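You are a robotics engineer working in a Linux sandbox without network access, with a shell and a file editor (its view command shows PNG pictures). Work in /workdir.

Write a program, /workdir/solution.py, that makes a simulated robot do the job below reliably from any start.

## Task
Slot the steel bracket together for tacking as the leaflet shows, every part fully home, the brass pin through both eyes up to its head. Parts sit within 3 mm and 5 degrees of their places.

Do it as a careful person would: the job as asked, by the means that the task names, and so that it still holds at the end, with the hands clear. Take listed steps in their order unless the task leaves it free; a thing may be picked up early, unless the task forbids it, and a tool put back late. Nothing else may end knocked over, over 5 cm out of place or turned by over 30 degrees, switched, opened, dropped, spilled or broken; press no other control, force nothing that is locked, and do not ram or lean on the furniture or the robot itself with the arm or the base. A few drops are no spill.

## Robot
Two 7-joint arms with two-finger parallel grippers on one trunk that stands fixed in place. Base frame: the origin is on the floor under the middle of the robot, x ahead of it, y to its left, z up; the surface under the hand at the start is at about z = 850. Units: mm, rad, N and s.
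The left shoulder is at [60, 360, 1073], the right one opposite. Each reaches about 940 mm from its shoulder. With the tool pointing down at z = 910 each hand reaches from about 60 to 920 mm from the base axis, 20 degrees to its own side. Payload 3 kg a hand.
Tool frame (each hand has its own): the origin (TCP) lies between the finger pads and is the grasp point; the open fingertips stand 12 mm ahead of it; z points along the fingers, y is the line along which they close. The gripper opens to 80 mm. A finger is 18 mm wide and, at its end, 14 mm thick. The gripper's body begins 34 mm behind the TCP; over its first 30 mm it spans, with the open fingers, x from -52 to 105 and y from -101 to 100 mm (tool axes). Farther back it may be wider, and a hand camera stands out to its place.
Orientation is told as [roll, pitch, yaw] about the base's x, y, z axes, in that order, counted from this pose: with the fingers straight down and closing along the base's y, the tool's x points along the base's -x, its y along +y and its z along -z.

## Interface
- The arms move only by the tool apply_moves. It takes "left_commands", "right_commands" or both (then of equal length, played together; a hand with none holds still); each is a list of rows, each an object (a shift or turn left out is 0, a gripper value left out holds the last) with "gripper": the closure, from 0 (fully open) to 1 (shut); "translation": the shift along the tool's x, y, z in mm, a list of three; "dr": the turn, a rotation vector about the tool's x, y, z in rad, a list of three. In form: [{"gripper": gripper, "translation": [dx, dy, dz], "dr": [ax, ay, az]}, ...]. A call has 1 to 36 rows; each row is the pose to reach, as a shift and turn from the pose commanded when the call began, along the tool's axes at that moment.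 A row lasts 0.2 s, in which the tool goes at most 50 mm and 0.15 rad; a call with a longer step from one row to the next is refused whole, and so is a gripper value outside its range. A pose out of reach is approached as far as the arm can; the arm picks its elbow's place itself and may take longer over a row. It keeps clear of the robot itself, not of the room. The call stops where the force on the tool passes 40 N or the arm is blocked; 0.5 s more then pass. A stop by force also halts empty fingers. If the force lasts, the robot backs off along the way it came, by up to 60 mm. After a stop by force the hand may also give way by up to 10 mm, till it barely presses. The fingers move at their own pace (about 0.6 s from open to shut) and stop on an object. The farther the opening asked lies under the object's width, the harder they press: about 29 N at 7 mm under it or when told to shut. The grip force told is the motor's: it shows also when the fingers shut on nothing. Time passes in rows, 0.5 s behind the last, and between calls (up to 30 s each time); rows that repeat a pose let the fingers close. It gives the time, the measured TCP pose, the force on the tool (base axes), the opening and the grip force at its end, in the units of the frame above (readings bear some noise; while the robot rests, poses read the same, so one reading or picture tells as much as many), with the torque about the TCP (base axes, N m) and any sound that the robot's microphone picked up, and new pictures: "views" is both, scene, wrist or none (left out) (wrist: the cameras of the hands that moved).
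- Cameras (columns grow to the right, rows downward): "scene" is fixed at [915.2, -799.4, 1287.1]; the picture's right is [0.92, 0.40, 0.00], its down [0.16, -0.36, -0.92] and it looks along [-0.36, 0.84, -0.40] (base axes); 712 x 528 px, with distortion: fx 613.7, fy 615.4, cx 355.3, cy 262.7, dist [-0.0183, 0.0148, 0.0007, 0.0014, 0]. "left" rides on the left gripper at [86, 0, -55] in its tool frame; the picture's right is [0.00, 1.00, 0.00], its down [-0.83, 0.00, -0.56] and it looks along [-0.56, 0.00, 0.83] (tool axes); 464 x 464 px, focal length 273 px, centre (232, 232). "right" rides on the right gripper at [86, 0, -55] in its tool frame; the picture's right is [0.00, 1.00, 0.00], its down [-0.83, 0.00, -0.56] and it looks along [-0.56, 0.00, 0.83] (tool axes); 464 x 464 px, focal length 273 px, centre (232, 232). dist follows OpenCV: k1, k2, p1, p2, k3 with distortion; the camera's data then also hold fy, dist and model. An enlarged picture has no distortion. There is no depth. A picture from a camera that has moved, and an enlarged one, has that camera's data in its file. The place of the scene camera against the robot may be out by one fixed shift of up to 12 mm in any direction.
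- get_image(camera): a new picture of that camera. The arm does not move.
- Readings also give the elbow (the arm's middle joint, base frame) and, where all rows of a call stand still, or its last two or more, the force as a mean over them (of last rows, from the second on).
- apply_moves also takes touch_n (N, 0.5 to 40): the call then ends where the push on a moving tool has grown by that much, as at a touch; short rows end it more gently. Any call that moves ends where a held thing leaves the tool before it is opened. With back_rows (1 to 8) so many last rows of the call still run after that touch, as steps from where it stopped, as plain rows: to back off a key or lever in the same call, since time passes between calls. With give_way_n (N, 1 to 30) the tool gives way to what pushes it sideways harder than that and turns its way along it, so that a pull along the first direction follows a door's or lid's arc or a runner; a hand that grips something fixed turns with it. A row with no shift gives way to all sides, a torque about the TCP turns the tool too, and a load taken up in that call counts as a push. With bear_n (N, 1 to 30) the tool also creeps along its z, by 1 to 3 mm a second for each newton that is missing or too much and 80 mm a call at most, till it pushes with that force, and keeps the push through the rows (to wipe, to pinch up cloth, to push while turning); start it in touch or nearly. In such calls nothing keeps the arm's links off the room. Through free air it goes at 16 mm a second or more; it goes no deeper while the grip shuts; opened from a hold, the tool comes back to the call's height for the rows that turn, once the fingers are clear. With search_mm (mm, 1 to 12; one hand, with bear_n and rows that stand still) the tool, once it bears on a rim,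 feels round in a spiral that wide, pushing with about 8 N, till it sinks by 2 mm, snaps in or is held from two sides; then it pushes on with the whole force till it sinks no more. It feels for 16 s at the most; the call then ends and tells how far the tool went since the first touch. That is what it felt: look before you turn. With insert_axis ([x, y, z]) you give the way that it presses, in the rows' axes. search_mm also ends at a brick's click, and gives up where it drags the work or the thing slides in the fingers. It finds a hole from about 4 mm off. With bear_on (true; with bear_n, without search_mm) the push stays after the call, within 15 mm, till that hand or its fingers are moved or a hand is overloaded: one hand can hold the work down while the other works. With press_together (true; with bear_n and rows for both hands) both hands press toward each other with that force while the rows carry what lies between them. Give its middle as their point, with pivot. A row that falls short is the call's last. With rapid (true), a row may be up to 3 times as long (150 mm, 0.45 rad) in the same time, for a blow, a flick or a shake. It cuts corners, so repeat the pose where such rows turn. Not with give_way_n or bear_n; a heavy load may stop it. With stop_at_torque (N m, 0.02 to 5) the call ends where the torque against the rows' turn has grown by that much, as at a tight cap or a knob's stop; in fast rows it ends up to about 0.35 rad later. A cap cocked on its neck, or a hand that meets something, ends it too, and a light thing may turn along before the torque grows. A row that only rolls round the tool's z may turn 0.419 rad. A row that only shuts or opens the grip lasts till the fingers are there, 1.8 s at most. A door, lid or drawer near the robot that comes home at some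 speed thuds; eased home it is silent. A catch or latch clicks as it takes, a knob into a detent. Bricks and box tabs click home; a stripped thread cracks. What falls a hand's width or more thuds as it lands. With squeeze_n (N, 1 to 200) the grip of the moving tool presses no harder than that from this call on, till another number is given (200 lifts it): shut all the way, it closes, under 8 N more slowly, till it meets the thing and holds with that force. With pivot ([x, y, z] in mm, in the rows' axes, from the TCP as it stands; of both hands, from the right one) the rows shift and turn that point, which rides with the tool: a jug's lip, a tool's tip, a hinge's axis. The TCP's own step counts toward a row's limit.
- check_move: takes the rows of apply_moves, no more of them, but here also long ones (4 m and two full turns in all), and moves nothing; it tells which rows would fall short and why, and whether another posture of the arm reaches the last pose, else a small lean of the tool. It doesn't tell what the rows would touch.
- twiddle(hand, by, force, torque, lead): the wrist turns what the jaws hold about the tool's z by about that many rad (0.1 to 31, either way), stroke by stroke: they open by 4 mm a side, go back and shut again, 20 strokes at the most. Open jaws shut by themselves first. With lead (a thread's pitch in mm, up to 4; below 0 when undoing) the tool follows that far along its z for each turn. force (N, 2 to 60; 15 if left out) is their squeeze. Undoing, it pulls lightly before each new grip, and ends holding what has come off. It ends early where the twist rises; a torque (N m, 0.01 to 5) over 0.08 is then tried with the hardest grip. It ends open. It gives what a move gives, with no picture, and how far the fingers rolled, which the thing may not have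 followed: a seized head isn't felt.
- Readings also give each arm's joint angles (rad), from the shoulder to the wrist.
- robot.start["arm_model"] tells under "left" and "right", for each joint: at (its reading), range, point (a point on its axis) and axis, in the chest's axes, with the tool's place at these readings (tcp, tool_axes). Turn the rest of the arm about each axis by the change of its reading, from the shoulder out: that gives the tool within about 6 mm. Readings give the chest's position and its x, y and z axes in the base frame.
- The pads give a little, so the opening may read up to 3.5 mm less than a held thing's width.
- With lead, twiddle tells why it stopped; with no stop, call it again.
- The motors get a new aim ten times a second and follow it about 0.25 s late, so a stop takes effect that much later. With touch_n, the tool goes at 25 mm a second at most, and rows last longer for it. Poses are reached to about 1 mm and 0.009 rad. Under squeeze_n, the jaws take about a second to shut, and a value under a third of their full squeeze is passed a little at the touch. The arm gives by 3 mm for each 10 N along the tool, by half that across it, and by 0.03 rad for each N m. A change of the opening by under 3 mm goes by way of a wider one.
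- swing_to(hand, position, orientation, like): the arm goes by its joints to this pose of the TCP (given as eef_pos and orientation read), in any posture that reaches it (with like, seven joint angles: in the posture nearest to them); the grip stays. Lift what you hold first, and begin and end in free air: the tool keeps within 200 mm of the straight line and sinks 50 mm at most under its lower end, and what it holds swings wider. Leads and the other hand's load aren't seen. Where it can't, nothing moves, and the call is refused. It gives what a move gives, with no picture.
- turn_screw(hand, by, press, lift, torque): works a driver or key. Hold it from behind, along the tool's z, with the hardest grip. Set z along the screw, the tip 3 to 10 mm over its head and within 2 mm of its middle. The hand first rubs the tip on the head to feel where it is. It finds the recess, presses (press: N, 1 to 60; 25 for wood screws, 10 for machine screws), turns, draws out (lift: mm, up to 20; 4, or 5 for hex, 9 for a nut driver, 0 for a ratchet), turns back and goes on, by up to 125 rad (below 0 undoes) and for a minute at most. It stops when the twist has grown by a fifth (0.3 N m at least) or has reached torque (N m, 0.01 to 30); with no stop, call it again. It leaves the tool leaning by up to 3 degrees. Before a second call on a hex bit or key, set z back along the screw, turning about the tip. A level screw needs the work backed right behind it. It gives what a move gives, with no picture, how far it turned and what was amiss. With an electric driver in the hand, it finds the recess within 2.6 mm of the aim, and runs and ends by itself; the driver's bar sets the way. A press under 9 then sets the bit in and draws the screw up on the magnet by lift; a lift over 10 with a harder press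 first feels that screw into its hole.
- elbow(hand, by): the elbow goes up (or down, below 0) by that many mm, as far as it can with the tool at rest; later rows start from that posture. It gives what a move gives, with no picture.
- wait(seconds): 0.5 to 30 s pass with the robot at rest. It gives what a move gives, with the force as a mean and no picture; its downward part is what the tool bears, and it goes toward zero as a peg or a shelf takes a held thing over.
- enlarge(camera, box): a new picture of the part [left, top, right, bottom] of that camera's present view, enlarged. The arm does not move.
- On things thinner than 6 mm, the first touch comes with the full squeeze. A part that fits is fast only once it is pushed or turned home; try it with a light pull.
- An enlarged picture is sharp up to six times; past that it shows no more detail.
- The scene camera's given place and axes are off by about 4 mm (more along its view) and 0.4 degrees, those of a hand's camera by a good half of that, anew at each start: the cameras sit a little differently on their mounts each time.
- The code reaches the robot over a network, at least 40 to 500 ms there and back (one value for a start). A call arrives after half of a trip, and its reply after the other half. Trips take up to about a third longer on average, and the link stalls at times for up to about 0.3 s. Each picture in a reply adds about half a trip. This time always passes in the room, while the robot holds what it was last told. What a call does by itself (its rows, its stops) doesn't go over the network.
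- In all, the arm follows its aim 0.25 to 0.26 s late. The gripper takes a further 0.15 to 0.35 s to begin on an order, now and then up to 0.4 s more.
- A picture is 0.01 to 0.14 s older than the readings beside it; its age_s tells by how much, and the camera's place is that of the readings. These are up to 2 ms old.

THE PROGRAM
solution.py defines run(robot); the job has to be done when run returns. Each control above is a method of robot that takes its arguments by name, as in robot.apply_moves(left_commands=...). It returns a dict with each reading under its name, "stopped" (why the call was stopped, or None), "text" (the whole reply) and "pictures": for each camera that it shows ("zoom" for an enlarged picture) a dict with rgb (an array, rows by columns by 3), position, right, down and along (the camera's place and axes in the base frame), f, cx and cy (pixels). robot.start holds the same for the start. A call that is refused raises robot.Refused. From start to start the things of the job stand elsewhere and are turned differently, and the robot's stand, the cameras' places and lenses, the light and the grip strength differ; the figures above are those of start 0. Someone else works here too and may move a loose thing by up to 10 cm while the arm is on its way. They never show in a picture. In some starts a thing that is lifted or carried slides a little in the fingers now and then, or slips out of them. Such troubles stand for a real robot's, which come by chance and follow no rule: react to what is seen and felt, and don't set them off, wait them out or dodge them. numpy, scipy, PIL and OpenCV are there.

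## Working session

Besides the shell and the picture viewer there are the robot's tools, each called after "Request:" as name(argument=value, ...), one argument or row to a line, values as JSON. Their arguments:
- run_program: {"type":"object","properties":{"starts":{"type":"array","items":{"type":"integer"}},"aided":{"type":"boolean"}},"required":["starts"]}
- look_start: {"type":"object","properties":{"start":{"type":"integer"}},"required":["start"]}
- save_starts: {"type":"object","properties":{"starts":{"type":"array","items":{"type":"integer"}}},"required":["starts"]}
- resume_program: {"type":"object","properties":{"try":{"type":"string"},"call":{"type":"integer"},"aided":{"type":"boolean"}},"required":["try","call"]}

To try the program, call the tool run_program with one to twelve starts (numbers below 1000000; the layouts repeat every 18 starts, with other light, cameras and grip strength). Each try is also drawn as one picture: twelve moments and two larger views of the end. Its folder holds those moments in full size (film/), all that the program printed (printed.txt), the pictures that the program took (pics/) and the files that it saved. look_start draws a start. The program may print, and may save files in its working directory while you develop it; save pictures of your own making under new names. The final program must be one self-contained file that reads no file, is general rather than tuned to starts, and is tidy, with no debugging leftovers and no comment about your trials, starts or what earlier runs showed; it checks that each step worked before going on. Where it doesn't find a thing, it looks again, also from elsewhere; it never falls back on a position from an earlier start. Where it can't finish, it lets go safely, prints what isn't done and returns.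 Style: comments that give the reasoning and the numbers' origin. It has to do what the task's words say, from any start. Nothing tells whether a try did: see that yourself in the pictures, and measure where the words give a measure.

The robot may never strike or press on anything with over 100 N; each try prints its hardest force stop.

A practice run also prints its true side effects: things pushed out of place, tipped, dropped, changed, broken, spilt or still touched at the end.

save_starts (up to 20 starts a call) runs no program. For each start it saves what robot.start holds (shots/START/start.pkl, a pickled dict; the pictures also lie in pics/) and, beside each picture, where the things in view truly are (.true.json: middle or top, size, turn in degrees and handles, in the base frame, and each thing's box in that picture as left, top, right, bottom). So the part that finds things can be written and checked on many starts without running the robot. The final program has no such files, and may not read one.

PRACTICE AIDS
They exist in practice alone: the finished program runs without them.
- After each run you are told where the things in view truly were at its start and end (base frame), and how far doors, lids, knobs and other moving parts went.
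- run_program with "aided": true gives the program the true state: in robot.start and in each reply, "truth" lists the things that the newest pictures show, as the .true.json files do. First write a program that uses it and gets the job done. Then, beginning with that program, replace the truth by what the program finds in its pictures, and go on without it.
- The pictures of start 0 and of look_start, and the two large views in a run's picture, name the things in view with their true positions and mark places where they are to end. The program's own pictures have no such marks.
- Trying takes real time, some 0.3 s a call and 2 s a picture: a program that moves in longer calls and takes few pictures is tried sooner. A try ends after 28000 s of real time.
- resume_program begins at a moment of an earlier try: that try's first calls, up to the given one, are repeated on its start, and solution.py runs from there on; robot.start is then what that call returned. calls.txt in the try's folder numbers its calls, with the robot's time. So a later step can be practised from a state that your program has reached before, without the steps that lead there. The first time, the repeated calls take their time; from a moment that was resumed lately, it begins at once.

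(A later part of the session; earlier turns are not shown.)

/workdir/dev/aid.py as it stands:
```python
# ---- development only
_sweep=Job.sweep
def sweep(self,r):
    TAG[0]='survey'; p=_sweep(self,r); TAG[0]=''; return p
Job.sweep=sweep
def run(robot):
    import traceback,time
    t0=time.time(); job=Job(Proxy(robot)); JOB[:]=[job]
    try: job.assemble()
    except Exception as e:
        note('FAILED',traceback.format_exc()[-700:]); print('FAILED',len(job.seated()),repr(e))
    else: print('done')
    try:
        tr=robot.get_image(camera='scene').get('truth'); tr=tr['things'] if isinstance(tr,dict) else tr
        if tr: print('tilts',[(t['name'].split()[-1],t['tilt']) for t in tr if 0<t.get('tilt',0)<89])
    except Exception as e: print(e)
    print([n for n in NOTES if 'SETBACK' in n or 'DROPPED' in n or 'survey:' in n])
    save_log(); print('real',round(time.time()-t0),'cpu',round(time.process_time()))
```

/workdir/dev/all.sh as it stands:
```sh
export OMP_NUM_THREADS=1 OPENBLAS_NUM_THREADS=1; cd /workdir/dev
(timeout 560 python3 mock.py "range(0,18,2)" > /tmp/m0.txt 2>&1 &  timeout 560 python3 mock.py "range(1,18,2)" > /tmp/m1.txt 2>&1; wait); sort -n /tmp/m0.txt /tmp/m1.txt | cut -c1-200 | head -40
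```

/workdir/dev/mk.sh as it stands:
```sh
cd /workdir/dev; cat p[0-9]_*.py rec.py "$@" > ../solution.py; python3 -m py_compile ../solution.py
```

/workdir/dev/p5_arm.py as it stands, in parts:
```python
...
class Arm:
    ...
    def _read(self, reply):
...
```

```bash
cd /workdir/dev; sh mk.sh aid.py; sh all.sh
```

```text
0 13 tows 2 parks 2 left 5 maxcost 29 plate [ 471. -226.] 422s room 99 reach 0 cpu 49 
1 13 tows 3 parks 1 left 5 maxcost 30 plate [ 445. -250.] 401s room 99 reach 0 cpu 77 
2 13 tows 3 parks 2 left 2 maxcost 29 plate [ 480. -215.] 410s room 99 reach 0 cpu 43 
3 13 tows 0 parks 1 left 0 maxcost 30 plate [ 613. -326.] 314s room 99 reach 0 cpu 38 
4 13 tows 3 parks 0 left 4 maxcost 30 plate [ 516. -177.] 400s room 99 reach 0 cpu 48 
5 13 tows 3 parks 1 left 3 maxcost 29 plate [ 488. -214.] 398s room 99 reach 0 cpu 50 
6 13 tows 3 parks 2 left 5 maxcost 29 plate [ 453. -183.] 423s room 99 reach 0 cpu 53 
7 13 tows 3 parks 2 left 6 maxcost 30 plate [ 481. -228.] 399s room 99 reach 0 cpu 59 
8 13 tows 0 parks 1 left 0 maxcost 30 plate [ 607. -323.] 321s room 99 reach 0 cpu 35 
9 13 tows 2 parks 3 left 0 maxcost 30 plate [ 666. -259.] 398s room 99 reach 0 cpu 73 
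10 13 tows 1 parks 2 left 0 maxcost 29 plate [ 704. -215.] 360s room 99 reach 0 cpu 94 
11 13 tows 4 parks 2 left 5 maxcost 30 plate [ 511. -185.] 459s room 99 reach 0 cpu 60 
12 13 tows 1 parks 1 left 0 maxcost 30 plate [ 683. -308.] 327s room 99 reach 0 cpu 37 
13 13 tows 5 parks 2 left 7 maxcost 29 plate [ 467. -209.] 473s room 99 reach 0 cpu 70 
14 13 tows 3 parks 2 left 7 maxcost 30 plate [ 474. -239.] 452s room 99 reach 0 cpu 90 
15 13 tows 3 parks 1 left 1 maxcost 30 plate [ 514. -346.] 400s room 99 reach 0 cpu 62 
16 13 tows 1 parks 2 left 0 maxcost 30 plate [ 675. -246.] 390s room 99 reach 0 cpu 47 
17 13 tows 4 parks 1 left 0 maxcost 30 plate [ 713. -228.] 401s room 99 reach 0 cpu 59 
```

Request:
run_program(
  starts=[20,22,26,30,33,35,53,69],
  aided=true,
)

```text
start 20: the program ran to its end; ended at 214 s after 82 calls; force stops 0; side effects: none; picture: runs/019_start20/film.png
truly, at the start (base frame, mm): slotted foot plate middle [727.0, -231.0, 854.0], turned 89.0 degrees; long web middle [505.0, -4.0, 894.0], turned -45.0 degrees; toe gusset middle [594.0, -93.0, 888.0], turned -45.0 degrees; eye lug middle [657.0, -29.0, 888.0], turned -45.0 degrees; bolt boss middle [687.0, -106.0, 861.0], turned 23.0 degrees; long web middle [537.0, 28.0, 894.0], turned -45.0 degrees; toe gusset middle [626.0, -61.0, 888.0], turned -45.0 degrees; eye lug middle [689.0, 3.0, 888.0], turned -45.0 degrees; bolt boss middle [732.0, -182.0, 869.0], turned -35.0 degrees; cross rib middle [569.0, 60.0, 887.0], turned -45.0 degrees; cross rib middle [601.0, 92.0, 887.0], turned -45.0 degrees; cross rib middle [633.0, 123.0, 887.0], turned -45.0 degrees; slotted deck middle [682.0, 173.0, 876.0], turned -45.0 degrees; brass lining pin middle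 [794.0, 120.0, 872.0], turned 45.0 degrees; plate rack board middle [640.0, 67.0, 862.0], turned -45.0 degrees
truly, at the end (base frame, mm): slotted foot plate middle [605.0, -283.0, 854.0], turned 131.0 degrees; long web middle [505.0, -4.0, 894.0], turned -45.0 degrees; toe gusset middle [594.0, -93.0, 888.0], turned -45.0 degrees; eye lug middle [657.0, -29.0, 888.0], turned -45.0 degrees; bolt boss middle [720.0, -70.0, 861.0], turned 25.0 degrees; long web middle [537.0, 28.0, 894.0], turned -45.0 degrees; toe gusset middle [626.0, -61.0, 888.0], turned -45.0 degrees; eye lug middle [689.0, 3.0, 888.0], turned -45.0 degrees; bolt boss middle [389.0, -271.0, 861.0], turned -36.0 degrees; cross rib middle [569.0, 60.0, 887.0], turned -45.0 degrees; cross rib middle [601.0, 92.0, 887.0], turned -45.0 degrees; cross rib middle [633.0, 123.0, 887.0], turned -45.0 degrees; slotted deck middle [682.0, 173.0, 876.0], turned -45.0 degrees; brass lining pin middle [794.0, 120.0, 872.0], turned 45.0 degrees; plate rack board middle [640.0, 67.0, 862.0], turned -45.0 degrees
truly, parts that move: clamp screw turns from -1440 (shut) to 1440 (open) degrees: -240 at the start, -240 to -240 on the way, -240 at the end; clamp pad slides from -7 (shut) to 7 (open) mm: -1.2 at the start, -1.2 to -1.2 on the way, -1.2 at the end
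FAILED 0 Trouble('the left arm did not get there (the arm fell short)')
tilts []
['[26] SETBACK the left arm did not get there (the arm fell short)', '[26] SETBACK the left arm did not get there (the arm fell short)', '[26] SETBACK the left arm did not get there (the arm fell short)', '[26] SETBACK the left arm did not get there (the arm fell short)', '[26] SETBACK the left arm did not get there (the arm fell short)', '[26] SETBACK the left arm did not get there (the arm fell short)', '[26] SETBACK the left arm did not get there (the arm fell short)']
real 369 cpu 53

start 22: the program ran to its end; ended at 2899 s after 810 calls; force stops 0; side effects: none; picture: runs/019_start22/film.png
truly, at the start (base frame, mm): slotted foot plate middle [775.0, -192.0, 854.0], turned 59.0 degrees; long web middle [541.0, 32.0, 894.0], turned -45.0 degrees; toe gusset middle [630.0, -57.0, 888.0], turned -45.0 degrees; eye lug middle [693.0, 7.0, 888.0], turned -45.0 degrees; bolt boss middle [850.0, -4.0, 861.0], turned 153.0 degrees; long web middle [573.0, 64.0, 894.0], turned -45.0 degrees; toe gusset middle [662.0, -25.0, 888.0], turned -45.0 degrees; eye lug middle [725.0, 39.0, 888.0], turned -45.0 degrees; bolt boss middle [684.0, -114.0, 861.0], turned 102.0 degrees; cross rib middle [605.0, 95.0, 887.0], turned -45.0 degrees; cross rib middle [636.0, 127.0, 887.0], turned -45.0 degrees; cross rib middle [668.0, 159.0, 887.0], turned -45.0 degrees; slotted deck middle [718.0, 209.0, 876.0], turned -45.0 degrees; brass lining pin middle [830.0, 156.0, 872.0], turned 45.0 degrees; plate rack board middle [675.0, 103.0, 862.0], turned -45.0 degrees
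truly, at the end (base frame, mm): slotted foot plate middle [516.0, -184.0, 854.0], turned 43.0 degrees; long web middle [528.0, -196.0, 883.0], turned 43.0 degrees; toe gusset middle [630.0, -57.0, 888.0], turned -45.0 degrees; eye lug middle [693.0, 7.0, 888.0], turned -45.0 degrees; bolt boss middle [850.0, -4.0, 861.0], turned 153.0 degrees; long web middle [503.0, -170.0, 883.0], turned -137.0 degrees; toe gusset middle [662.0, -25.0, 888.0], turned -45.0 degrees; eye lug middle [725.0, 39.0, 888.0], turned -45.0 degrees; bolt boss middle [684.0, -114.0, 861.0], turned 102.0 degrees; cross rib middle [588.0, 79.0, 878.0], turned -45.0 degrees; cross rib middle [484.0, -213.0, 883.0], turned -47.0 degrees; cross rib middle [548.0, -153.0, 883.0], turned -46.0 degrees; slotted deck middle [718.0, 209.0, 876.0], turned -45.0 degrees; brass lining pin middle [830.0, 156.0, 872.0], turned 45.0 degrees; clamp screw middle [972.0, -300.0, 948.0], turned to -240.0 degrees (shut -1440.0, open 1440.0); clamp pad middle [969.0, -304.0, 904.0], slid to -1.2 (shut -7.0, open 7.0)
truly, parts that move: clamp screw turns from -1440 (shut) to 1440 (open) degrees: -240 at the start, -240 to -240 on the way, -240 at the end; clamp pad slides from -7 (shut) to 7 (open) mm: -1.2 at the start, -1.2 to -1.2 on the way, -1.2 at the end; clamp arm slides from -20 (shut) to 60 (open) mm: 0.6 at the start, 0.6 to 0.6 on the way, 0.6 at the end
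FAILED 4 Trouble('a rib is not to be seen')
tilts []
['[35] DROPPED rib [607.0 94.7 976.0] stopped in row 6 (right hand): the held thing left the tool; the commanded pose is now the measured one', '[35] SETBACK the rib is not where it was', '[61] SETBACK the rib is not where it was', '[68] SETBACK the rib is not where it was', '[95] survey: a rib is not to be seen', '[104] survey: the left arm did not get there (the arm fell short)', '[132] survey: a rib is not to be seen', '[132] SETBACK a rib is not to be seen', '[159] survey: a rib is not to be seen', '[172] survey: the left arm did not get there (the arm fell short)', '[200] survey: a rib is not to be seen', '[200] SETBACK a rib is not to be seen', '[227] survey: a rib is not to be seen', '[253] survey: a rib is not to be seen', '[281] survey: a rib is not to be seen', '[281] SETBACK a rib is not to be seen', '[290] survey: the left arm did not get there (the arm fell short)', '[315] survey: a rib is not to be seen', '[343] survey: a rib is not to be seen', '[343] SETBACK a rib is not to be seen']
real 4135 cpu 726

start 26: the program ran to its end; ended at 597 s after 270 calls; force stops 0; side effects: none; picture: runs/019_start26/film.png
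truly, at the start (base frame, mm): slotted foot plate middle [607.0, -323.0, 854.0], turned -124.0 degrees; long web middle [400.0, -110.0, 894.0], turned -45.0 degrees; toe gusset middle [489.0, -199.0, 888.0], turned -45.0 degrees; eye lug middle [552.0, -134.0, 888.0], turned -45.0 degrees; bolt boss middle [587.0, -254.0, 869.0], turned 47.0 degrees; long web middle [431.0, -78.0, 894.0], turned -45.0 degrees; toe gusset middle [520.0, -167.0, 888.0], turned -45.0 degrees; eye lug middle [583.0, -103.0, 888.0], turned -45.0 degrees; bolt boss middle [680.0, -133.0, 861.0], turned -130.0 degrees; cross rib middle [463.0, -46.0, 887.0], turned -45.0 degrees; cross rib middle [495.0, -14.0, 887.0], turned -45.0 degrees; cross rib middle [527.0, 18.0, 887.0], turned -45.0 degrees; slotted deck middle [576.0, 67.0, 876.0], turned -45.0 degrees; brass lining pin middle [688.0, 14.0, 872.0], turned 45.0 degrees; bracket leaflet middle [870.0, 49.0, 983.0], turned -45.0 degrees; plate rack board middle [534.0, -39.0, 862.0], turned -45.0 degrees
truly, at the end (base frame, mm): slotted foot plate middle [607.0, -324.0, 854.0], turned -125.0 degrees; long web middle [621.0, -334.0, 883.0], turned -125.0 degrees; toe gusset middle [569.0, -380.0, 876.0], turned -124.0 degrees; eye lug middle [616.0, -311.0, 934.0], turned -35.0 degrees; bolt boss middle [597.0, -412.0, 861.0], turned 26.0 degrees; long web middle [592.0, -314.0, 883.0], turned -124.0 degrees; toe gusset middle [645.0, -269.0, 876.0], turned 55.0 degrees; eye lug middle [598.0, -337.0, 934.0], turned -35.0 degrees; bolt boss middle [616.0, -236.0, 861.0], turned -156.0 degrees; cross rib middle [606.0, -324.0, 883.0], turned -34.0 degrees; cross rib middle [631.0, -288.0, 883.0], turned -35.0 degrees; cross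 rib middle [582.0, -360.0, 883.0], turned -35.0 degrees; slotted deck middle [607.0, -324.0, 912.0], turned -125.0 degrees; brass lining pin middle [610.0, -319.0, 940.0], turned 148.0 degrees
truly, parts that move: clamp screw turns from -1440 (shut) to 1440 (open) degrees: -240 at the start, -240 to -240 on the way, -240 at the end; clamp pad slides from -7 (shut) to 7 (open) mm: -1.2 at the start, -1.2 to -1.2 on the way, -1.2 at the end; clamp arm slides from -20 (shut) to 60 (open) mm: 0.5 at the start, 0.5 to 0.5 on the way, 0.5 at the end
done
tilts []
[]
real 1220 cpu 104

start 30: the program ran to its end; ended at 743 s after 287 calls; force stops 0; side effects: none; picture: runs/019_start30/film.png
truly, at the start (base frame, mm): slotted foot plate middle [709.0, -337.0, 854.0], turned -154.0 degrees; long web middle [438.0, -127.0, 894.0], turned -46.0 degrees; toe gusset middle [526.0, -218.0, 888.0], turned -46.0 degrees; eye lug middle [590.0, -155.0, 888.0], turned -46.0 degrees; bolt boss middle [721.0, -66.0, 873.0], turned 58.0 degrees; long web middle [471.0, -96.0, 894.0], turned -46.0 degrees; toe gusset middle [558.0, -187.0, 888.0], turned -46.0 degrees; eye lug middle [622.0, -124.0, 888.0], turned -46.0 degrees; bolt boss middle [775.0, -262.0, 869.0], turned 111.0 degrees; cross rib middle [503.0, -65.0, 887.0], turned -46.0 degrees; cross rib middle [536.0, -34.0, 887.0], turned -46.0 degrees; cross rib middle [568.0, -2.0, 887.0], turned -46.0 degrees; slotted deck middle [618.0, 46.0, 876.0], turned -46.0 degrees; brass lining pin middle [729.0, -8.0, 872.0], turned 44.0 degrees; plate rack board middle [574.0, -59.0, 862.0], turned -46.0 degrees; clamp screw middle [866.0, -477.0, 948.0], turned to -240.0 degrees (shut -1440.0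, open 1440.0)
truly, at the end (base frame, mm): slotted foot plate middle [691.0, -301.0, 854.0], turned -152.0 degrees; long web middle [699.0, -317.0, 883.0], turned 28.0 degrees; toe gusset middle [631.0, -332.0, 876.0], turned -152.0 degrees; eye lug middle [704.0, -294.0, 934.0], turned -62.0 degrees; bolt boss middle [740.0, -228.0, 861.0], turned -4.0 degrees; long web middle [682.0, -285.0, 883.0], turned 28.0 degrees; toe gusset middle [750.0, -270.0, 876.0], turned 28.0 degrees; eye lug middle [676.0, -309.0, 934.0], turned -62.0 degrees; bolt boss middle [641.0, -374.0, 861.0], turned 127.0 degrees; cross rib middle [652.0, -322.0, 883.0], turned -62.0 degrees; cross rib middle [691.0, -301.0, 883.0], turned -62.0 degrees; cross rib middle [730.0, -281.0, 883.0], turned -62.0 degrees; slotted deck middle [690.0, -301.0, 912.0], turned 28.0 degrees; brass lining pin middle [695.0, -298.0, 940.0], turned 118.0 degrees
truly, parts that move: clamp screw turns from -1440 (shut) to 1440 (open) degrees: -240 at the start, -240 to -240 on the way, -240 at the end; clamp arm slides from -20 (shut) to 60 (open) mm: 0.5 at the start, 0.5 to 0.6 on the way, 0.6 at the end; clamp pad slides from -7 (shut) to 7 (open) mm: -1.2 at the start, -1.2 to -1.2 on the way, -1.2 at the end
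done
tilts []
[]
real 1466 cpu 113

start 33: the program ran to its end; ended at 575 s after 199 calls; force stops 0; side effects: none; picture: runs/019_start33/film.png
truly, at the start (base frame, mm): slotted foot plate middle [817.0, -142.0, 854.0], turned -36.0 degrees; long web middle [400.0, -39.0, 894.0], turned -45.0 degrees; toe gusset middle [489.0, -128.0, 888.0], turned -45.0 degrees; eye lug middle [552.0, -64.0, 888.0], turned -45.0 degrees; bolt boss middle [585.0, -221.0, 861.0], turned -132.0 degrees; long web middle [431.0, -7.0, 894.0], turned -45.0 degrees; toe gusset middle [520.0, -96.0, 888.0], turned -45.0 degrees; eye lug middle [583.0, -32.0, 888.0], turned -45.0 degrees; bolt boss middle [759.0, 11.0, 861.0], turned -80.0 degrees; cross rib middle [463.0, 25.0, 887.0], turned -45.0 degrees; cross rib middle [495.0, 57.0, 887.0], turned -45.0 degrees; cross rib middle [527.0, 88.0, 887.0], turned -45.0 degrees; slotted deck middle [576.0, 138.0, 876.0], turned -45.0 degrees; brass lining pin middle [688.0, 85.0, 872.0], turned 45.0 degrees; plate rack board middle [534.0, 32.0, 862.0], turned -45.0 degrees; clamp screw middle [831.0, -371.0, 948.0], turned to -240.0 degrees (shut -1440.0, open 1440.0)
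truly, at the end (base frame, mm): slotted foot plate middle [464.0, -323.0, 854.0], turned -34.0 degrees; long web middle [474.0, -308.0, 883.0], turned -34.0 degrees; toe gusset middle [489.0, -128.0, 888.0], turned -45.0 degrees; eye lug middle [552.0, -64.0, 888.0], turned -45.0 degrees; bolt boss middle [409.0, -182.0, 861.0], turned -133.0 degrees; long web middle [454.0, -338.0, 883.0], turned -34.0 degrees; toe gusset middle [520.0, -96.0, 888.0], turned -45.0 degrees; eye lug middle [583.0, -32.0, 888.0], turned -45.0 degrees; bolt boss middle [759.0, 11.0, 861.0], turned -80.0 degrees; cross rib middle [464.0, -323.0, 883.0], turned -124.0 degrees; cross rib middle [501.0, -348.0, 883.0], turned -124.0 degrees; cross rib middle [527.0, 88.0, 887.0], turned -45.0 degrees; slotted deck middle [576.0, 138.0, 876.0], turned -45.0 degrees; brass lining pin middle [688.0, 85.0, 872.0], turned 45.0 degrees; plate rack board middle [534.0, 32.0, 862.0], turned -45.0 degrees; clamp screw middle [831.0, -371.0, 948.0], turned to -240.0 degrees (shut -1440.0, open 1440.0)
truly, parts that move: clamp screw turns from -1440 (shut) to 1440 (open) degrees: -240 at the start, -240 to -240 on the way, -240 at the end; clamp pad slides from -7 (shut) to 7 (open) mm: -1.2 at the start, -1.2 to -1.2 on the way, -1.2 at the end; clamp arm slides from -20 (shut) to 60 (open) mm: 0.5 at the start, 0.5 to 0.6 on the way, 0.6 at the end
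FAILED 4 Trouble('the left arm did not get there (the arm fell short)')
tilts []
['[51] SETBACK the left arm did not get there (the arm fell short)', '[55] SETBACK the left arm did not get there (the arm fell short)', '[59] SETBACK the left arm did not get there (the arm fell short)', '[63] SETBACK the left arm did not get there (the arm fell short)', '[67] SETBACK the left arm did not get there (the arm fell short)', '[71] SETBACK the left arm did not get there (the arm fell short)', '[75] SETBACK the left arm did not get there (the arm fell short)']
real 999 cpu 168

start 35: the program ran to its end; ended at 1074 s after 369 calls; force stops 0; side effects: none; picture: runs/019_start35/film.png
truly, at the start (base frame, mm): slotted foot plate middle [814.0, 102.0, 854.0], turned 64.0 degrees; long web middle [504.0, -108.0, 894.0], turned 0.0 degrees; toe gusset middle [630.0, -108.0, 888.0], turned 0.0 degrees; eye lug middle [629.0, -18.0, 888.0], turned 0.0 degrees; bolt boss middle [718.0, 226.0, 861.0], turned -88.0 degrees; long web middle [504.0, -63.0, 894.0], turned 0.0 degrees; toe gusset middle [630.0, -63.0, 888.0], turned 0.0 degrees; eye lug middle [629.0, 27.0, 888.0], turned 0.0 degrees; bolt boss middle [686.0, -77.0, 861.0], turned 51.0 degrees; cross rib middle [504.0, -18.0, 887.0], turned 0.0 degrees; cross rib middle [504.0, 27.0, 887.0], turned 0.0 degrees; cross rib middle [504.0, 72.0, 887.0], turned 0.0 degrees; slotted deck middle [504.0, 142.0, 876.0], turned 0.0 degrees; brass lining pin middle [621.0, 184.0, 872.0], turned 90.0 degrees; plate rack board middle [549.0, 37.0, 862.0], turned 0.0 degrees; bracket leaflet middle [730.0, 350.0, 983.0], turned 0.0 degrees
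truly, at the end (base frame, mm): slotted foot plate middle [709.0, -231.0, 854.0], turned 45.0 degrees; long web middle [722.0, -244.0, 883.0], turned 45.0 degrees; toe gusset middle [662.0, -279.0, 876.0], turned -135.0 degrees; eye lug middle [698.0, -243.0, 934.0], turned -45.0 degrees; bolt boss middle [734.0, -146.0, 861.0], turned -116.0 degrees; long web middle [696.0, -219.0, 883.0], turned 45.0 degrees; toe gusset middle [757.0, -184.0, 876.0], turned 45.0 degrees; eye lug middle [720.0, -220.0, 934.0], turned -45.0 degrees; bolt boss middle [683.0, -316.0, 861.0], turned -10.0 degrees; cross rib middle [709.0, -231.0, 883.0], turned -45.0 degrees; cross rib middle [678.0, -262.0, 883.0], turned -45.0 degrees; cross rib middle [740.0, -200.0, 883.0], turned -45.0 degrees; slotted deck middle [709.0, -231.0, 912.0], turned 45.0 degrees; brass lining pin middle [713.0, -228.0, 940.0], turned 136.0 degrees; teaching monitor middle [315.0, 627.0, 1219.0], turned to 0.0 degrees (shut -8.0, open 3.0); screen lift column middle [347.0, 713.0, 933.0], slid to -0.0 (shut -50.0, open 150.0)
truly, parts that move: teaching monitor turns from -8 (shut) to 3 (open) degrees: 0 at the start, 0 to 0 on the way, 0 at the end; screen lift column slides from -50 (shut) to 150 (open) mm: -0 at the start, -0 to -0 on the way, -0 at the end; clamp screw turns from -1440 (shut) to 1440 (open) degrees: -240 at the start, -240 to -240 on the way, -240 at the end; clamp pad slides from -7 (shut) to 7 (open) mm: -1.2 at the start, -1.2 to -1.2 on the way, -1.2 at the end
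done
tilts []
['[85] SETBACK the boss is not where it was', '[124] SETBACK the lug is not where it was']
real 2229 cpu 198

start 53: the program ran to its end; ended at 746 s after 299 calls; force stops 0; side effects: none; picture: runs/019_start53/film.png
truly, at the start (base frame, mm): slotted foot plate middle [814.0, 102.0, 854.0], turned 64.0 degrees; long web middle [504.0, -108.0, 894.0], turned 0.0 degrees; toe gusset middle [630.0, -108.0, 888.0], turned 0.0 degrees; eye lug middle [629.0, -18.0, 888.0], turned 0.0 degrees; bolt boss middle [718.0, 226.0, 861.0], turned -88.0 degrees; long web middle [504.0, -63.0, 894.0], turned 0.0 degrees; toe gusset middle [630.0, -63.0, 888.0], turned 0.0 degrees; eye lug middle [629.0, 27.0, 888.0], turned 0.0 degrees; bolt boss middle [686.0, -77.0, 861.0], turned 51.0 degrees; cross rib middle [504.0, -18.0, 887.0], turned 0.0 degrees; cross rib middle [504.0, 27.0, 887.0], turned 0.0 degrees; cross rib middle [504.0, 72.0, 887.0], turned 0.0 degrees; slotted deck middle [504.0, 142.0, 876.0], turned 0.0 degrees; brass lining pin middle [621.0, 184.0, 872.0], turned 90.0 degrees; plate rack board middle [549.0, 37.0, 862.0], turned 0.0 degrees; bracket leaflet middle [730.0, 350.0, 983.0], turned 0.0 degrees
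truly, at the end (base frame, mm): slotted foot plate middle [738.0, -258.0, 854.0], turned 59.0 degrees; long web middle [753.0, -267.0, 883.0], turned 59.0 degrees; toe gusset middle [703.0, -315.0, 876.0], turned -121.0 degrees; eye lug middle [746.0, -245.0, 934.0], turned -31.0 degrees; bolt boss middle [742.0, -169.0, 861.0], turned 121.0 degrees; long web middle [722.0, -249.0, 883.0], turned 59.0 degrees; toe gusset middle [772.0, -200.0, 876.0], turned 59.0 degrees; eye lug middle [729.0, -272.0, 934.0], turned -31.0 degrees; bolt boss middle [734.0, -346.0, 861.0], turned -25.0 degrees; cross rib middle [715.0, -295.0, 883.0], turned -31.0 degrees; cross rib middle [760.0, -220.0, 883.0], turned -31.0 degrees; cross rib middle [737.0, -258.0, 883.0], turned -31.0 degrees; slotted deck middle [737.0, -258.0, 912.0], turned 59.0 degrees; brass lining pin middle [740.0, -253.0, 940.0], turned -31.0 degrees; teaching monitor middle [315.0, 627.0, 1219.0], turned to 0.0 degrees (shut -8.0, open 3.0); screen lift column middle [347.0, 713.0, 933.0], slid to -0.0 (shut -50.0, open 150.0)
truly, parts that move: teaching monitor turns from -8 (shut) to 3 (open) degrees: 0 at the start, 0 to 0 on the way, 0 at the end; screen lift column slides from -50 (shut) to 150 (open) mm: -0 at the start, -0 to -0 on the way, -0 at the end; clamp screw turns from -1440 (shut) to 1440 (open) degrees: -240 at the start, -240 to -240 on the way, -240 at the end; clamp pad slides from -7 (shut) to 7 (open) mm: -1.2 at the start, -1.2 to -1.2 on the way, -1.2 at the end
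done
tilts []
[]
real 1440 cpu 132

start 69: the program ran to its end; ended at 924 s after 290 calls; force stops 0; side effects: none; picture: runs/019_start69/film.png
truly, at the start (base frame, mm): slotted foot plate middle [817.0, -142.0, 854.0], turned -36.0 degrees; long web middle [400.0, -39.0, 894.0], turned -45.0 degrees; toe gusset middle [489.0, -128.0, 888.0], turned -45.0 degrees; eye lug middle [552.0, -64.0, 888.0], turned -45.0 degrees; bolt boss middle [585.0, -221.0, 861.0], turned -132.0 degrees; long web middle [431.0, -7.0, 894.0], turned -45.0 degrees; toe gusset middle [520.0, -96.0, 888.0], turned -45.0 degrees; eye lug middle [583.0, -32.0, 888.0], turned -45.0 degrees; bolt boss middle [759.0, 11.0, 861.0], turned -80.0 degrees; cross rib middle [463.0, 25.0, 887.0], turned -45.0 degrees; cross rib middle [495.0, 57.0, 887.0], turned -45.0 degrees; cross rib middle [527.0, 88.0, 887.0], turned -45.0 degrees; slotted deck middle [576.0, 138.0, 876.0], turned -45.0 degrees; brass lining pin middle [688.0, 85.0, 872.0], turned 45.0 degrees; clamp screw middle [831.0, -371.0, 948.0], turned to -240.0 degrees (shut -1440.0, open 1440.0); clamp pad middle [827.0, -375.0, 904.0], slid to -1.2 (shut -7.0, open 7.0)
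truly, at the end (base frame, mm): slotted foot plate middle [668.0, -203.0, 854.0], turned 41.0 degrees; long web middle [680.0, -216.0, 883.0], turned 41.0 degrees; toe gusset middle [618.0, -247.0, 876.0], turned -139.0 degrees; eye lug middle [552.0, -64.0, 888.0], turned -45.0 degrees; bolt boss middle [469.0, -224.0, 862.0], turned -72.0 degrees; long web middle [657.0, -189.0, 883.0], turned 41.0 degrees; toe gusset middle [719.0, -159.0, 876.0], turned 41.0 degrees; eye lug middle [583.0, -32.0, 888.0], turned -45.0 degrees; bolt boss middle [637.0, -286.0, 861.0], turned -53.0 degrees; cross rib middle [668.0, -203.0, 883.0], turned -49.0 degrees; cross rib middle [701.0, -174.0, 883.0], turned -49.0 degrees; cross rib middle [635.0, -232.0, 883.0], turned -49.0 degrees; slotted deck middle [576.0, 138.0, 876.0], turned -45.0 degrees; brass lining pin middle [688.0, 85.0, 872.0], turned 45.0 degrees; plate rack board middle [534.0, 32.0, 862.0], turned -45.0 degrees; clamp screw middle [831.0, -371.0, 948.0], turned to -240.0 degrees (shut -1440.0, open 1440.0)
truly, parts that move: clamp screw turns from -1440 (shut) to 1440 (open) degrees: -240 at the start, -240 to -240 on the way, -240 at the end; clamp pad slides from -7 (shut) to 7 (open) mm: -1.2 at the start, -1.2 to -1.2 on the way, -1.2 at the end; clamp arm slides from -20 (shut) to 60 (open) mm: 0.5 at the start, 0.5 to 0.6 on the way, 0.6 at the end
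FAILED 8 Trouble('the left arm did not get there (the arm fell short)')
tilts []
['[13] SETBACK the boss is not where it was', '[35] DROPPED web [429.6 -8.7 979.3] stopped in row 6 (right hand): the held thing left the tool; the commanded pose is now the measured one', '[35] SETBACK the web is not where it was', '[98] SETBACK the left arm did not get there (the arm fell short)', '[102] SETBACK the left arm did not get there (the arm fell short)', '[106] SETBACK the left arm did not get there (the arm fell short)', '[110] SETBACK the left arm did not get there (the arm fell short)', '[114] SETBACK the left arm did not get there (the arm fell short)']
real 1502 cpu 247
```

```bash
cd /workdir/runs; ls 019_start20; tail -n 14 019_start20/notes.txt | cut -c1-200; tail -n 16 019_start20/calls.txt | cut -c1-330
```

```text
calls.txt
film
film.png
log.pkl
notes.txt
pics
printed.txt
solution.py
                       ~~~~~~^^^^^^^^
  File "solution.py", line 1343, in sweep
    pictures.append(self.look(arm, T))
                    ~~~~~~~~~^^^^^^^^
  File "solution.py", line 1245, in look
    self.travel(arm, T, rest=3, gap=None if arm.part else FULL_GAP)
    ~~~~~~~~~~~^^^^^^^^^^^^^^^^^^^^^^^^^^^^^^^^^^^^^^^^^^^^^^^^^^^^
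  File "solution.py", line 1211, in travel
    self.expect(arm, arm.move(*route, T, **options))
    ~~~~~~~~~~~^^^^^^^^^^^^^^^^^^^^^^^^^^^^^^^^^^^^^
  File "solution.py", line 1224, in expect
    raise Trouble(f"the {arm.side} arm did not get there ({stopped})")
<run_path>.Trouble: the left arm did not get there (the arm fell short)

67 183.9 s enlarge
68 187.7 s apply_moves
69 187.8 s enlarge
70 195.2 s apply_moves
71 195.3 s get_image
72 200.1 s apply_moves
73 201.8 s apply_moves
74 207.0 s apply_moves
75 208.8 s apply_moves
76 209.6 s apply_moves
77 210.4 s apply_moves
78 211.2 s apply_moves
79 212.0 s apply_moves
80 212.8 s apply_moves
81 213.6 s apply_moves
82 213.7 s get_image
```

View /workdir/runs/019_start20/film.png

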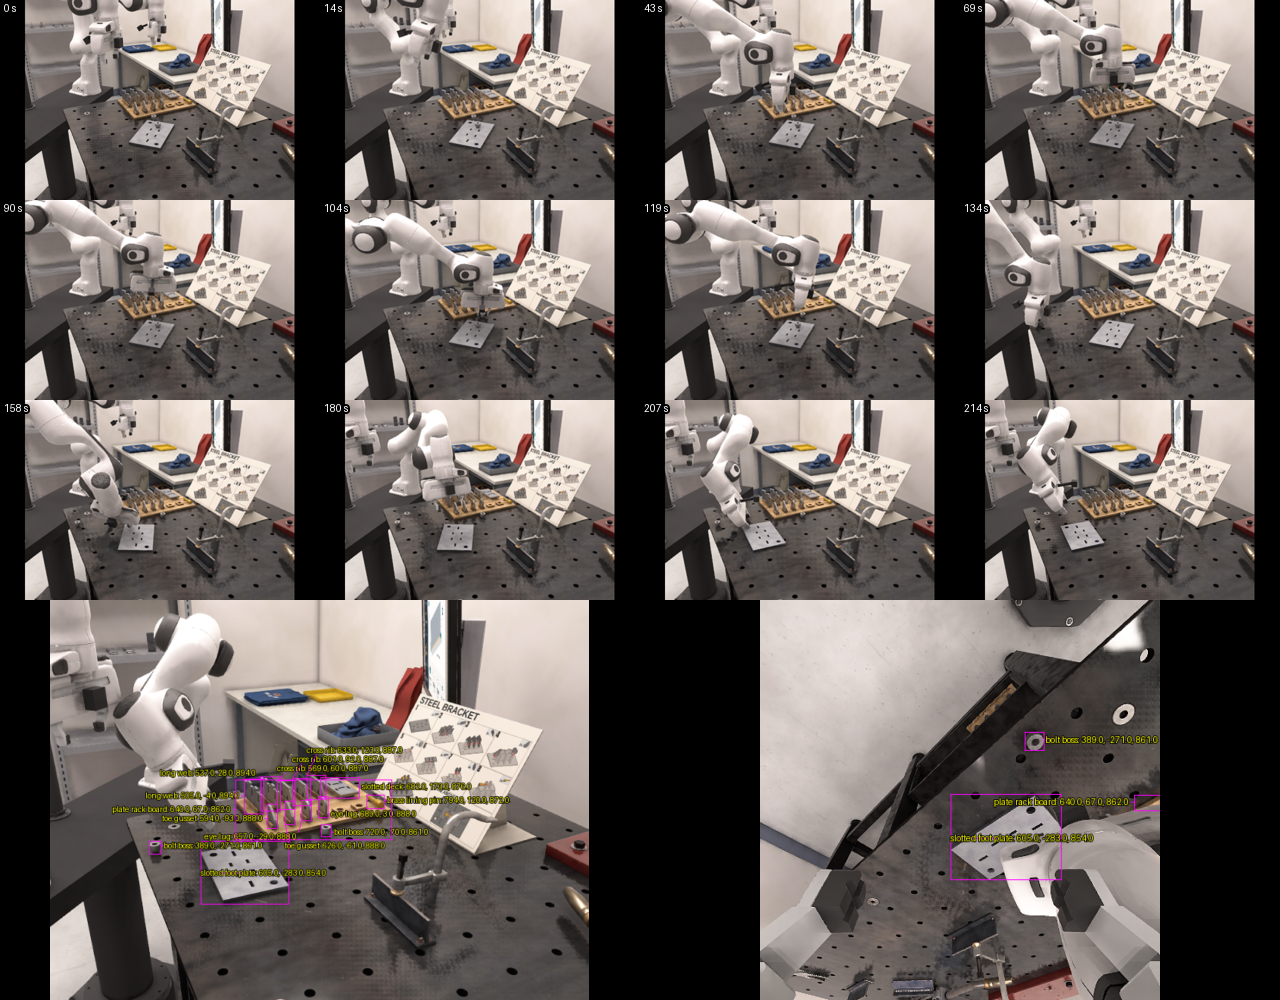

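```bash
cd /workdir/runs; grep -v '^ ' 019_start20/notes.txt | tail -n 22 | cut -c1-200; echo; for s in 33 69; do grep -B6 -m1 'SETBACK the left' 019_start$s/notes.txt | cut -c1-200; grep -A14 FAILED 019_start$s/notes.txt | grep -E 'File|self' | cut -c1-120; done; tail -n 5 019_start33/calls.txt; grep -n 'fell short' 019_start22/notes.txt | head
```

```text
[19] towed 7.00 [5.1 6.2 14.5] None
[20] sight plate [-7.6 24.4 -0.039 -0.000 -0.000 -0.3] 0.82 exposure 0.43
[25]   own [0.6 -0.2 3.0 -0.002 0.005 0.004] 0.88
[25]   own [0.7 -0.7 3.2 0.001 0.004 0.004] 0.88
[25]   own [1.8 -0.6 3.1 0.000 0.004 0.003] 0.85
[25]   own [1.5 -1.7 2.9 0.002 -0.000 0.004] 0.84
[25]   own [1.0 -0.9 3.0 -0.001 0.001 0.006] 0.88
[25] mount left 5 [-0.9 -0.4 3.2 0.002 0.003 -0.001]
[25] hook left [ 78.+42.j -12.+99.j   1. +0.j] [0.000 0.5 3.1 0.085]
[26] sight plate [0.2 -0.2 0.2 -0.000 0.000 -0.001] 0.83 exposure 0.52
[26] hooked 5.43 [-2.1 3.2 8.6]
[26] towed 6.23 [8.5 3.6 12.1] None
[26] SETBACK the left arm did not get there (the arm fell short)
[26] SETBACK the left arm did not get there (the arm fell short)
[26] SETBACK the left arm did not get there (the arm fell short)
[26] SETBACK the left arm did not get there (the arm fell short)
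[26] SETBACK the left arm did not get there (the arm fell short)
[26] SETBACK the left arm did not get there (the arm fell short)
[26] SETBACK the left arm did not get there (the arm fell short)
[26] FAILED p(self,r); TAG[0]=''; return p
<run_path>.Trouble: the left arm did not get there (the arm fell short)


[49] sight plate [0.2 0.6 0.4 0.000 0.000 0.002] 0.68 exposure 0.45
[49] touch -0.40 [0.036 -0.4 -0.4 -0.001 0.002 -0.003] [-0.8 -0.2 0.3] True
[50] sight plate [-0.096 -0.2 0.078 0.000 0.000 -0.001] 0.67 exposure 0.42
[51] sight rib [-0.3 -0.3 0.002 -0.003 -0.000 0.003] 0.73 exposure 0.24
[51] seated rib [-0.3 -0.3 0.002 -0.003 -0.000 0.003]
[51] PLAN rib left 1.79 0.00
[51] SETBACK the left arm did not get there (the arm fell short)
  File "solution.py", line 1272, in calibrate
    pictures.append(self.look(arm, T, self.plate.points))
  File "solution.py", line 1245, in look
    self.travel(arm, T, rest=3, gap=None if arm.part else FULL_GAP)
  File "solution.py", line 1211, in travel
    self.expect(arm, arm.move(*route, T, **options))
  File "solution.py", line 1224, in expect
[98]   own [-1.9 -1.0 -0.9 -0.001 0.003 -0.005] 0.86
[98]   own [-0.2 -0.080 -0.9 0.003 0.001 -0.005] 0.79
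[98]   own [-0.7 0.2 -0.9 0.002 0.001 -0.006] 0.78
[98]   own [1.0 -0.3 -1.0 -0.001 0.002 -0.004] 0.78
[98]   own [-0.098 -2.0 -2.0 -0.012 -0.004 -0.004] 0.87
[98] mount left 5 [-0.7 -0.6 -1.8 -0.000 0.002 -0.004]
[98] SETBACK the left arm did not get there (the arm fell short)
  File "solution.py", line 1492, in pick
    self.grasp(thing, plan)
  File "solution.py", line 1473, in grasp
    self.travel(arm, self.overhead(arm, thing.T @ inv(plan.grip)), gap=opening(plan.width), rest=3)
  File "solution.py", line 1211, in travel
    self.expect(arm, arm.move(*route, T, **options))
  File "solution.py", line 1224, in expect
195 547.0 s apply_moves
196 547.1 s get_image
197 570.3 s apply_moves
198 574.5 s apply_moves
199 574.6 s get_image
130:[104] survey: the left arm did not get there (the arm fell short)
171:[172] survey: the left arm did not get there (the arm fell short)
244:[290] survey: the left arm did not get there (the arm fell short)
```

```bash
cd /workdir/dev; cat > x3.py <<'E'
def run(robot):
    s=robot.start
    print(s['text'][:1500])
    a=Arm.__new__(Arm); a.robot=robot; a.side='left'; a.bias=np.zeros(3); a.part=None; a._read(s); a.aim=a.pose
    for h in (15,40):
        rows=[{"translation":(a.aim[:3,:3].T@[0,0,h]).tolist()}]
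        print('CHECK',robot.check_move(left_commands=rows)['text'][:500])
    r=robot.apply_moves(left_commands=[{"translation":(a.aim[:3,:3].T@[0,0,h]).tolist()} for h in (15,30,45,60,75)])
    print(r['text'][:1400])
E
sh mk.sh x3.py; cat ../runs/019_start20/calls.txt | sed -n 70,77p
```

```text
70 195.2 s apply_moves
71 195.3 s get_image
72 200.1 s apply_moves
73 201.8 s apply_moves
74 207.0 s apply_moves
75 208.8 s apply_moves
76 209.6 s apply_moves
77 210.4 s apply_moves
```

Request:
resume_program(
  try="019_start20",
  call=75,
)

```text
start 20: the program ran to its end; ended at 209 s after 3 calls; force stops 0; side effects: none; picture: runs/020_start20/film.png
truly, at the start (base frame, mm): slotted foot plate middle [727.0, -231.0, 854.0], turned 89.0 degrees; long web middle [505.0, -4.0, 894.0], turned -45.0 degrees; toe gusset middle [594.0, -93.0, 888.0], turned -45.0 degrees; eye lug middle [657.0, -29.0, 888.0], turned -45.0 degrees; bolt boss middle [687.0, -106.0, 861.0], turned 23.0 degrees; long web middle [537.0, 28.0, 894.0], turned -45.0 degrees; toe gusset middle [626.0, -61.0, 888.0], turned -45.0 degrees; eye lug middle [689.0, 3.0, 888.0], turned -45.0 degrees; bolt boss middle [732.0, -182.0, 869.0], turned -35.0 degrees; cross rib middle [569.0, 60.0, 887.0], turned -45.0 degrees; cross rib middle [601.0, 92.0, 887.0], turned -45.0 degrees; cross rib middle [633.0, 123.0, 887.0], turned -45.0 degrees; slotted deck middle [682.0, 173.0, 876.0], turned -45.0 degrees; brass lining pin middle [794.0, 120.0, 872.0], turned 45.0 degrees; plate rack board middle [640.0, 67.0, 862.0], turned -45.0 degrees
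truly, at the end (base frame, mm): slotted foot plate middle [606.0, -284.0, 854.0], turned 132.0 degrees; long web middle [505.0, -4.0, 894.0], turned -45.0 degrees; toe gusset middle [594.0, -93.0, 888.0], turned -45.0 degrees; eye lug middle [657.0, -29.0, 888.0], turned -45.0 degrees; bolt boss middle [720.0, -70.0, 861.0], turned 24.0 degrees; long web middle [537.0, 28.0, 894.0], turned -45.0 degrees; toe gusset middle [626.0, -61.0, 888.0], turned -45.0 degrees; eye lug middle [689.0, 3.0, 888.0], turned -45.0 degrees; bolt boss middle [389.0, -272.0, 861.0], turned -36.0 degrees; cross rib middle [569.0, 60.0, 887.0], turned -45.0 degrees; cross rib middle [601.0, 92.0, 887.0], turned -45.0 degrees; cross rib middle [633.0, 123.0, 887.0], turned -45.0 degrees; slotted deck middle [682.0, 173.0, 876.0], turned -45.0 degrees; brass lining pin middle [794.0, 120.0, 872.0], turned 45.0 degrees; plate rack board middle [640.0, 67.0, 862.0], turned -45.0 degrees
truly, parts that move: clamp screw turns from -1440 (shut) to 1440 (open) degrees: -240 at the start, -240 to -240 on the way, -240 at the end; clamp pad slides from -7 (shut) to 7 (open) mm: -1.2 at the start, -1.2 to -1.2 on the way, -1.2 at the end
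time_s: 208.2
left_eef_pos: [499.6, -215.9, 939.5]
left_orientation: [-0.084, 0.52, -2.724]
left_wrist_force: [-1.2, -0.5, 0.2]
left_wrist_torque: [-0.01, -0.05, -0.01]
left_finger_gap: 80.2
left_grip_force: 0.1
left_joint angles: [0.565, 0.838, 0.689, 1.361, -1.056, 1.354, -1.215]
left_elbow: [266.4, 167.0, 1238.4]
left hand out of reach, approached as far as the arm can: row 6 (row 6: the arm would meet the other arm; short by 7.0 mm and 0.0 rad)
right_eef_pos: [347.6, -382.0, 1148.7]
right_orientation: [-0.005, 0.002, -0.002]
right_wrist_force: [0.7, 0.2, 0.1]
right_wrist_torque: [-0.04, -0.02, 0.01]
right_finger_gap: 80.0
right_grip_force: 0.1
right_joint angles: [0.206, -0.904, -0.204, 2.615, -0.166, 1.424, 0.105]
right_elbow: [-131.1, -419.1, 1329.7]
left joints allow a turn about the tool's z of: [2.443, -3.316]
chest position: [-0.1, -0.1, 1072.9]
chest axes: [[1.0, 0.0, 0.0], [0.0, 1.0, 0.0], [0.0, 0.0, 1.0]]
CHECK left hand would fall short: row 1 (row 1: the arm would meet the other arm; short by 16.0 mm and 0.0 rad; no clear posture reaches the last pose from here; it does with the tool turned by [-0.07, -0.227, -0.105] rad about the base axes)
CHECK left hand would fall short: row 1 (row 1: the arm would meet the other arm; short by 41.0 mm and 0.0 rad; no clear posture reaches the last pose from here; it does with the tool turned by [-0.209, -0.087, -0.122] rad about the base axes)
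time_s: 209.0
left_eef_pos: [499.5, -215.9, 939.4]
left_orientation: [-0.084, 0.52, -2.724]
left_wrist_force: [0.9, -0.3, 0.1]
left_wrist_torque: [0.02, -0.01, -0.06]
left_finger_gap: 80.2
left_grip_force: 0.0
left_joint angles: [0.565, 0.838, 0.689, 1.361, -1.056, 1.354, -1.215]
left_elbow: [266.4, 167.0, 1238.4]
left hand out of reach, approached as far as the arm can: row 1 (row 1: the arm would meet the other arm; short by 16.0 mm and 0.0 rad)
right_eef_pos: [347.6, -382.0, 1148.7]
right_orientation: [-0.005, 0.002, -0.002]
right_wrist_force: [-0.5, -0.7, -0.2]
right_wrist_torque: [-0.02, 0.0, 0.01]
right_finger_gap: 80.0
right_grip_force: 0.1
right_joint angles: [0.206, -0.904, -0.204, 2.615, -0.166, 1.424, 0.105]
right_elbow: [-131.1, -419.1, 1329.7]
left joints allow a turn about the tool's z of: [2.443, -3.316]
chest position: [-0.1, -0.1, 1072.9]
chest axes: [[1.0, 0.0, 0.0], [0.0, 1.0, 0.0], [0.0, 0.0, 1.0]]
```

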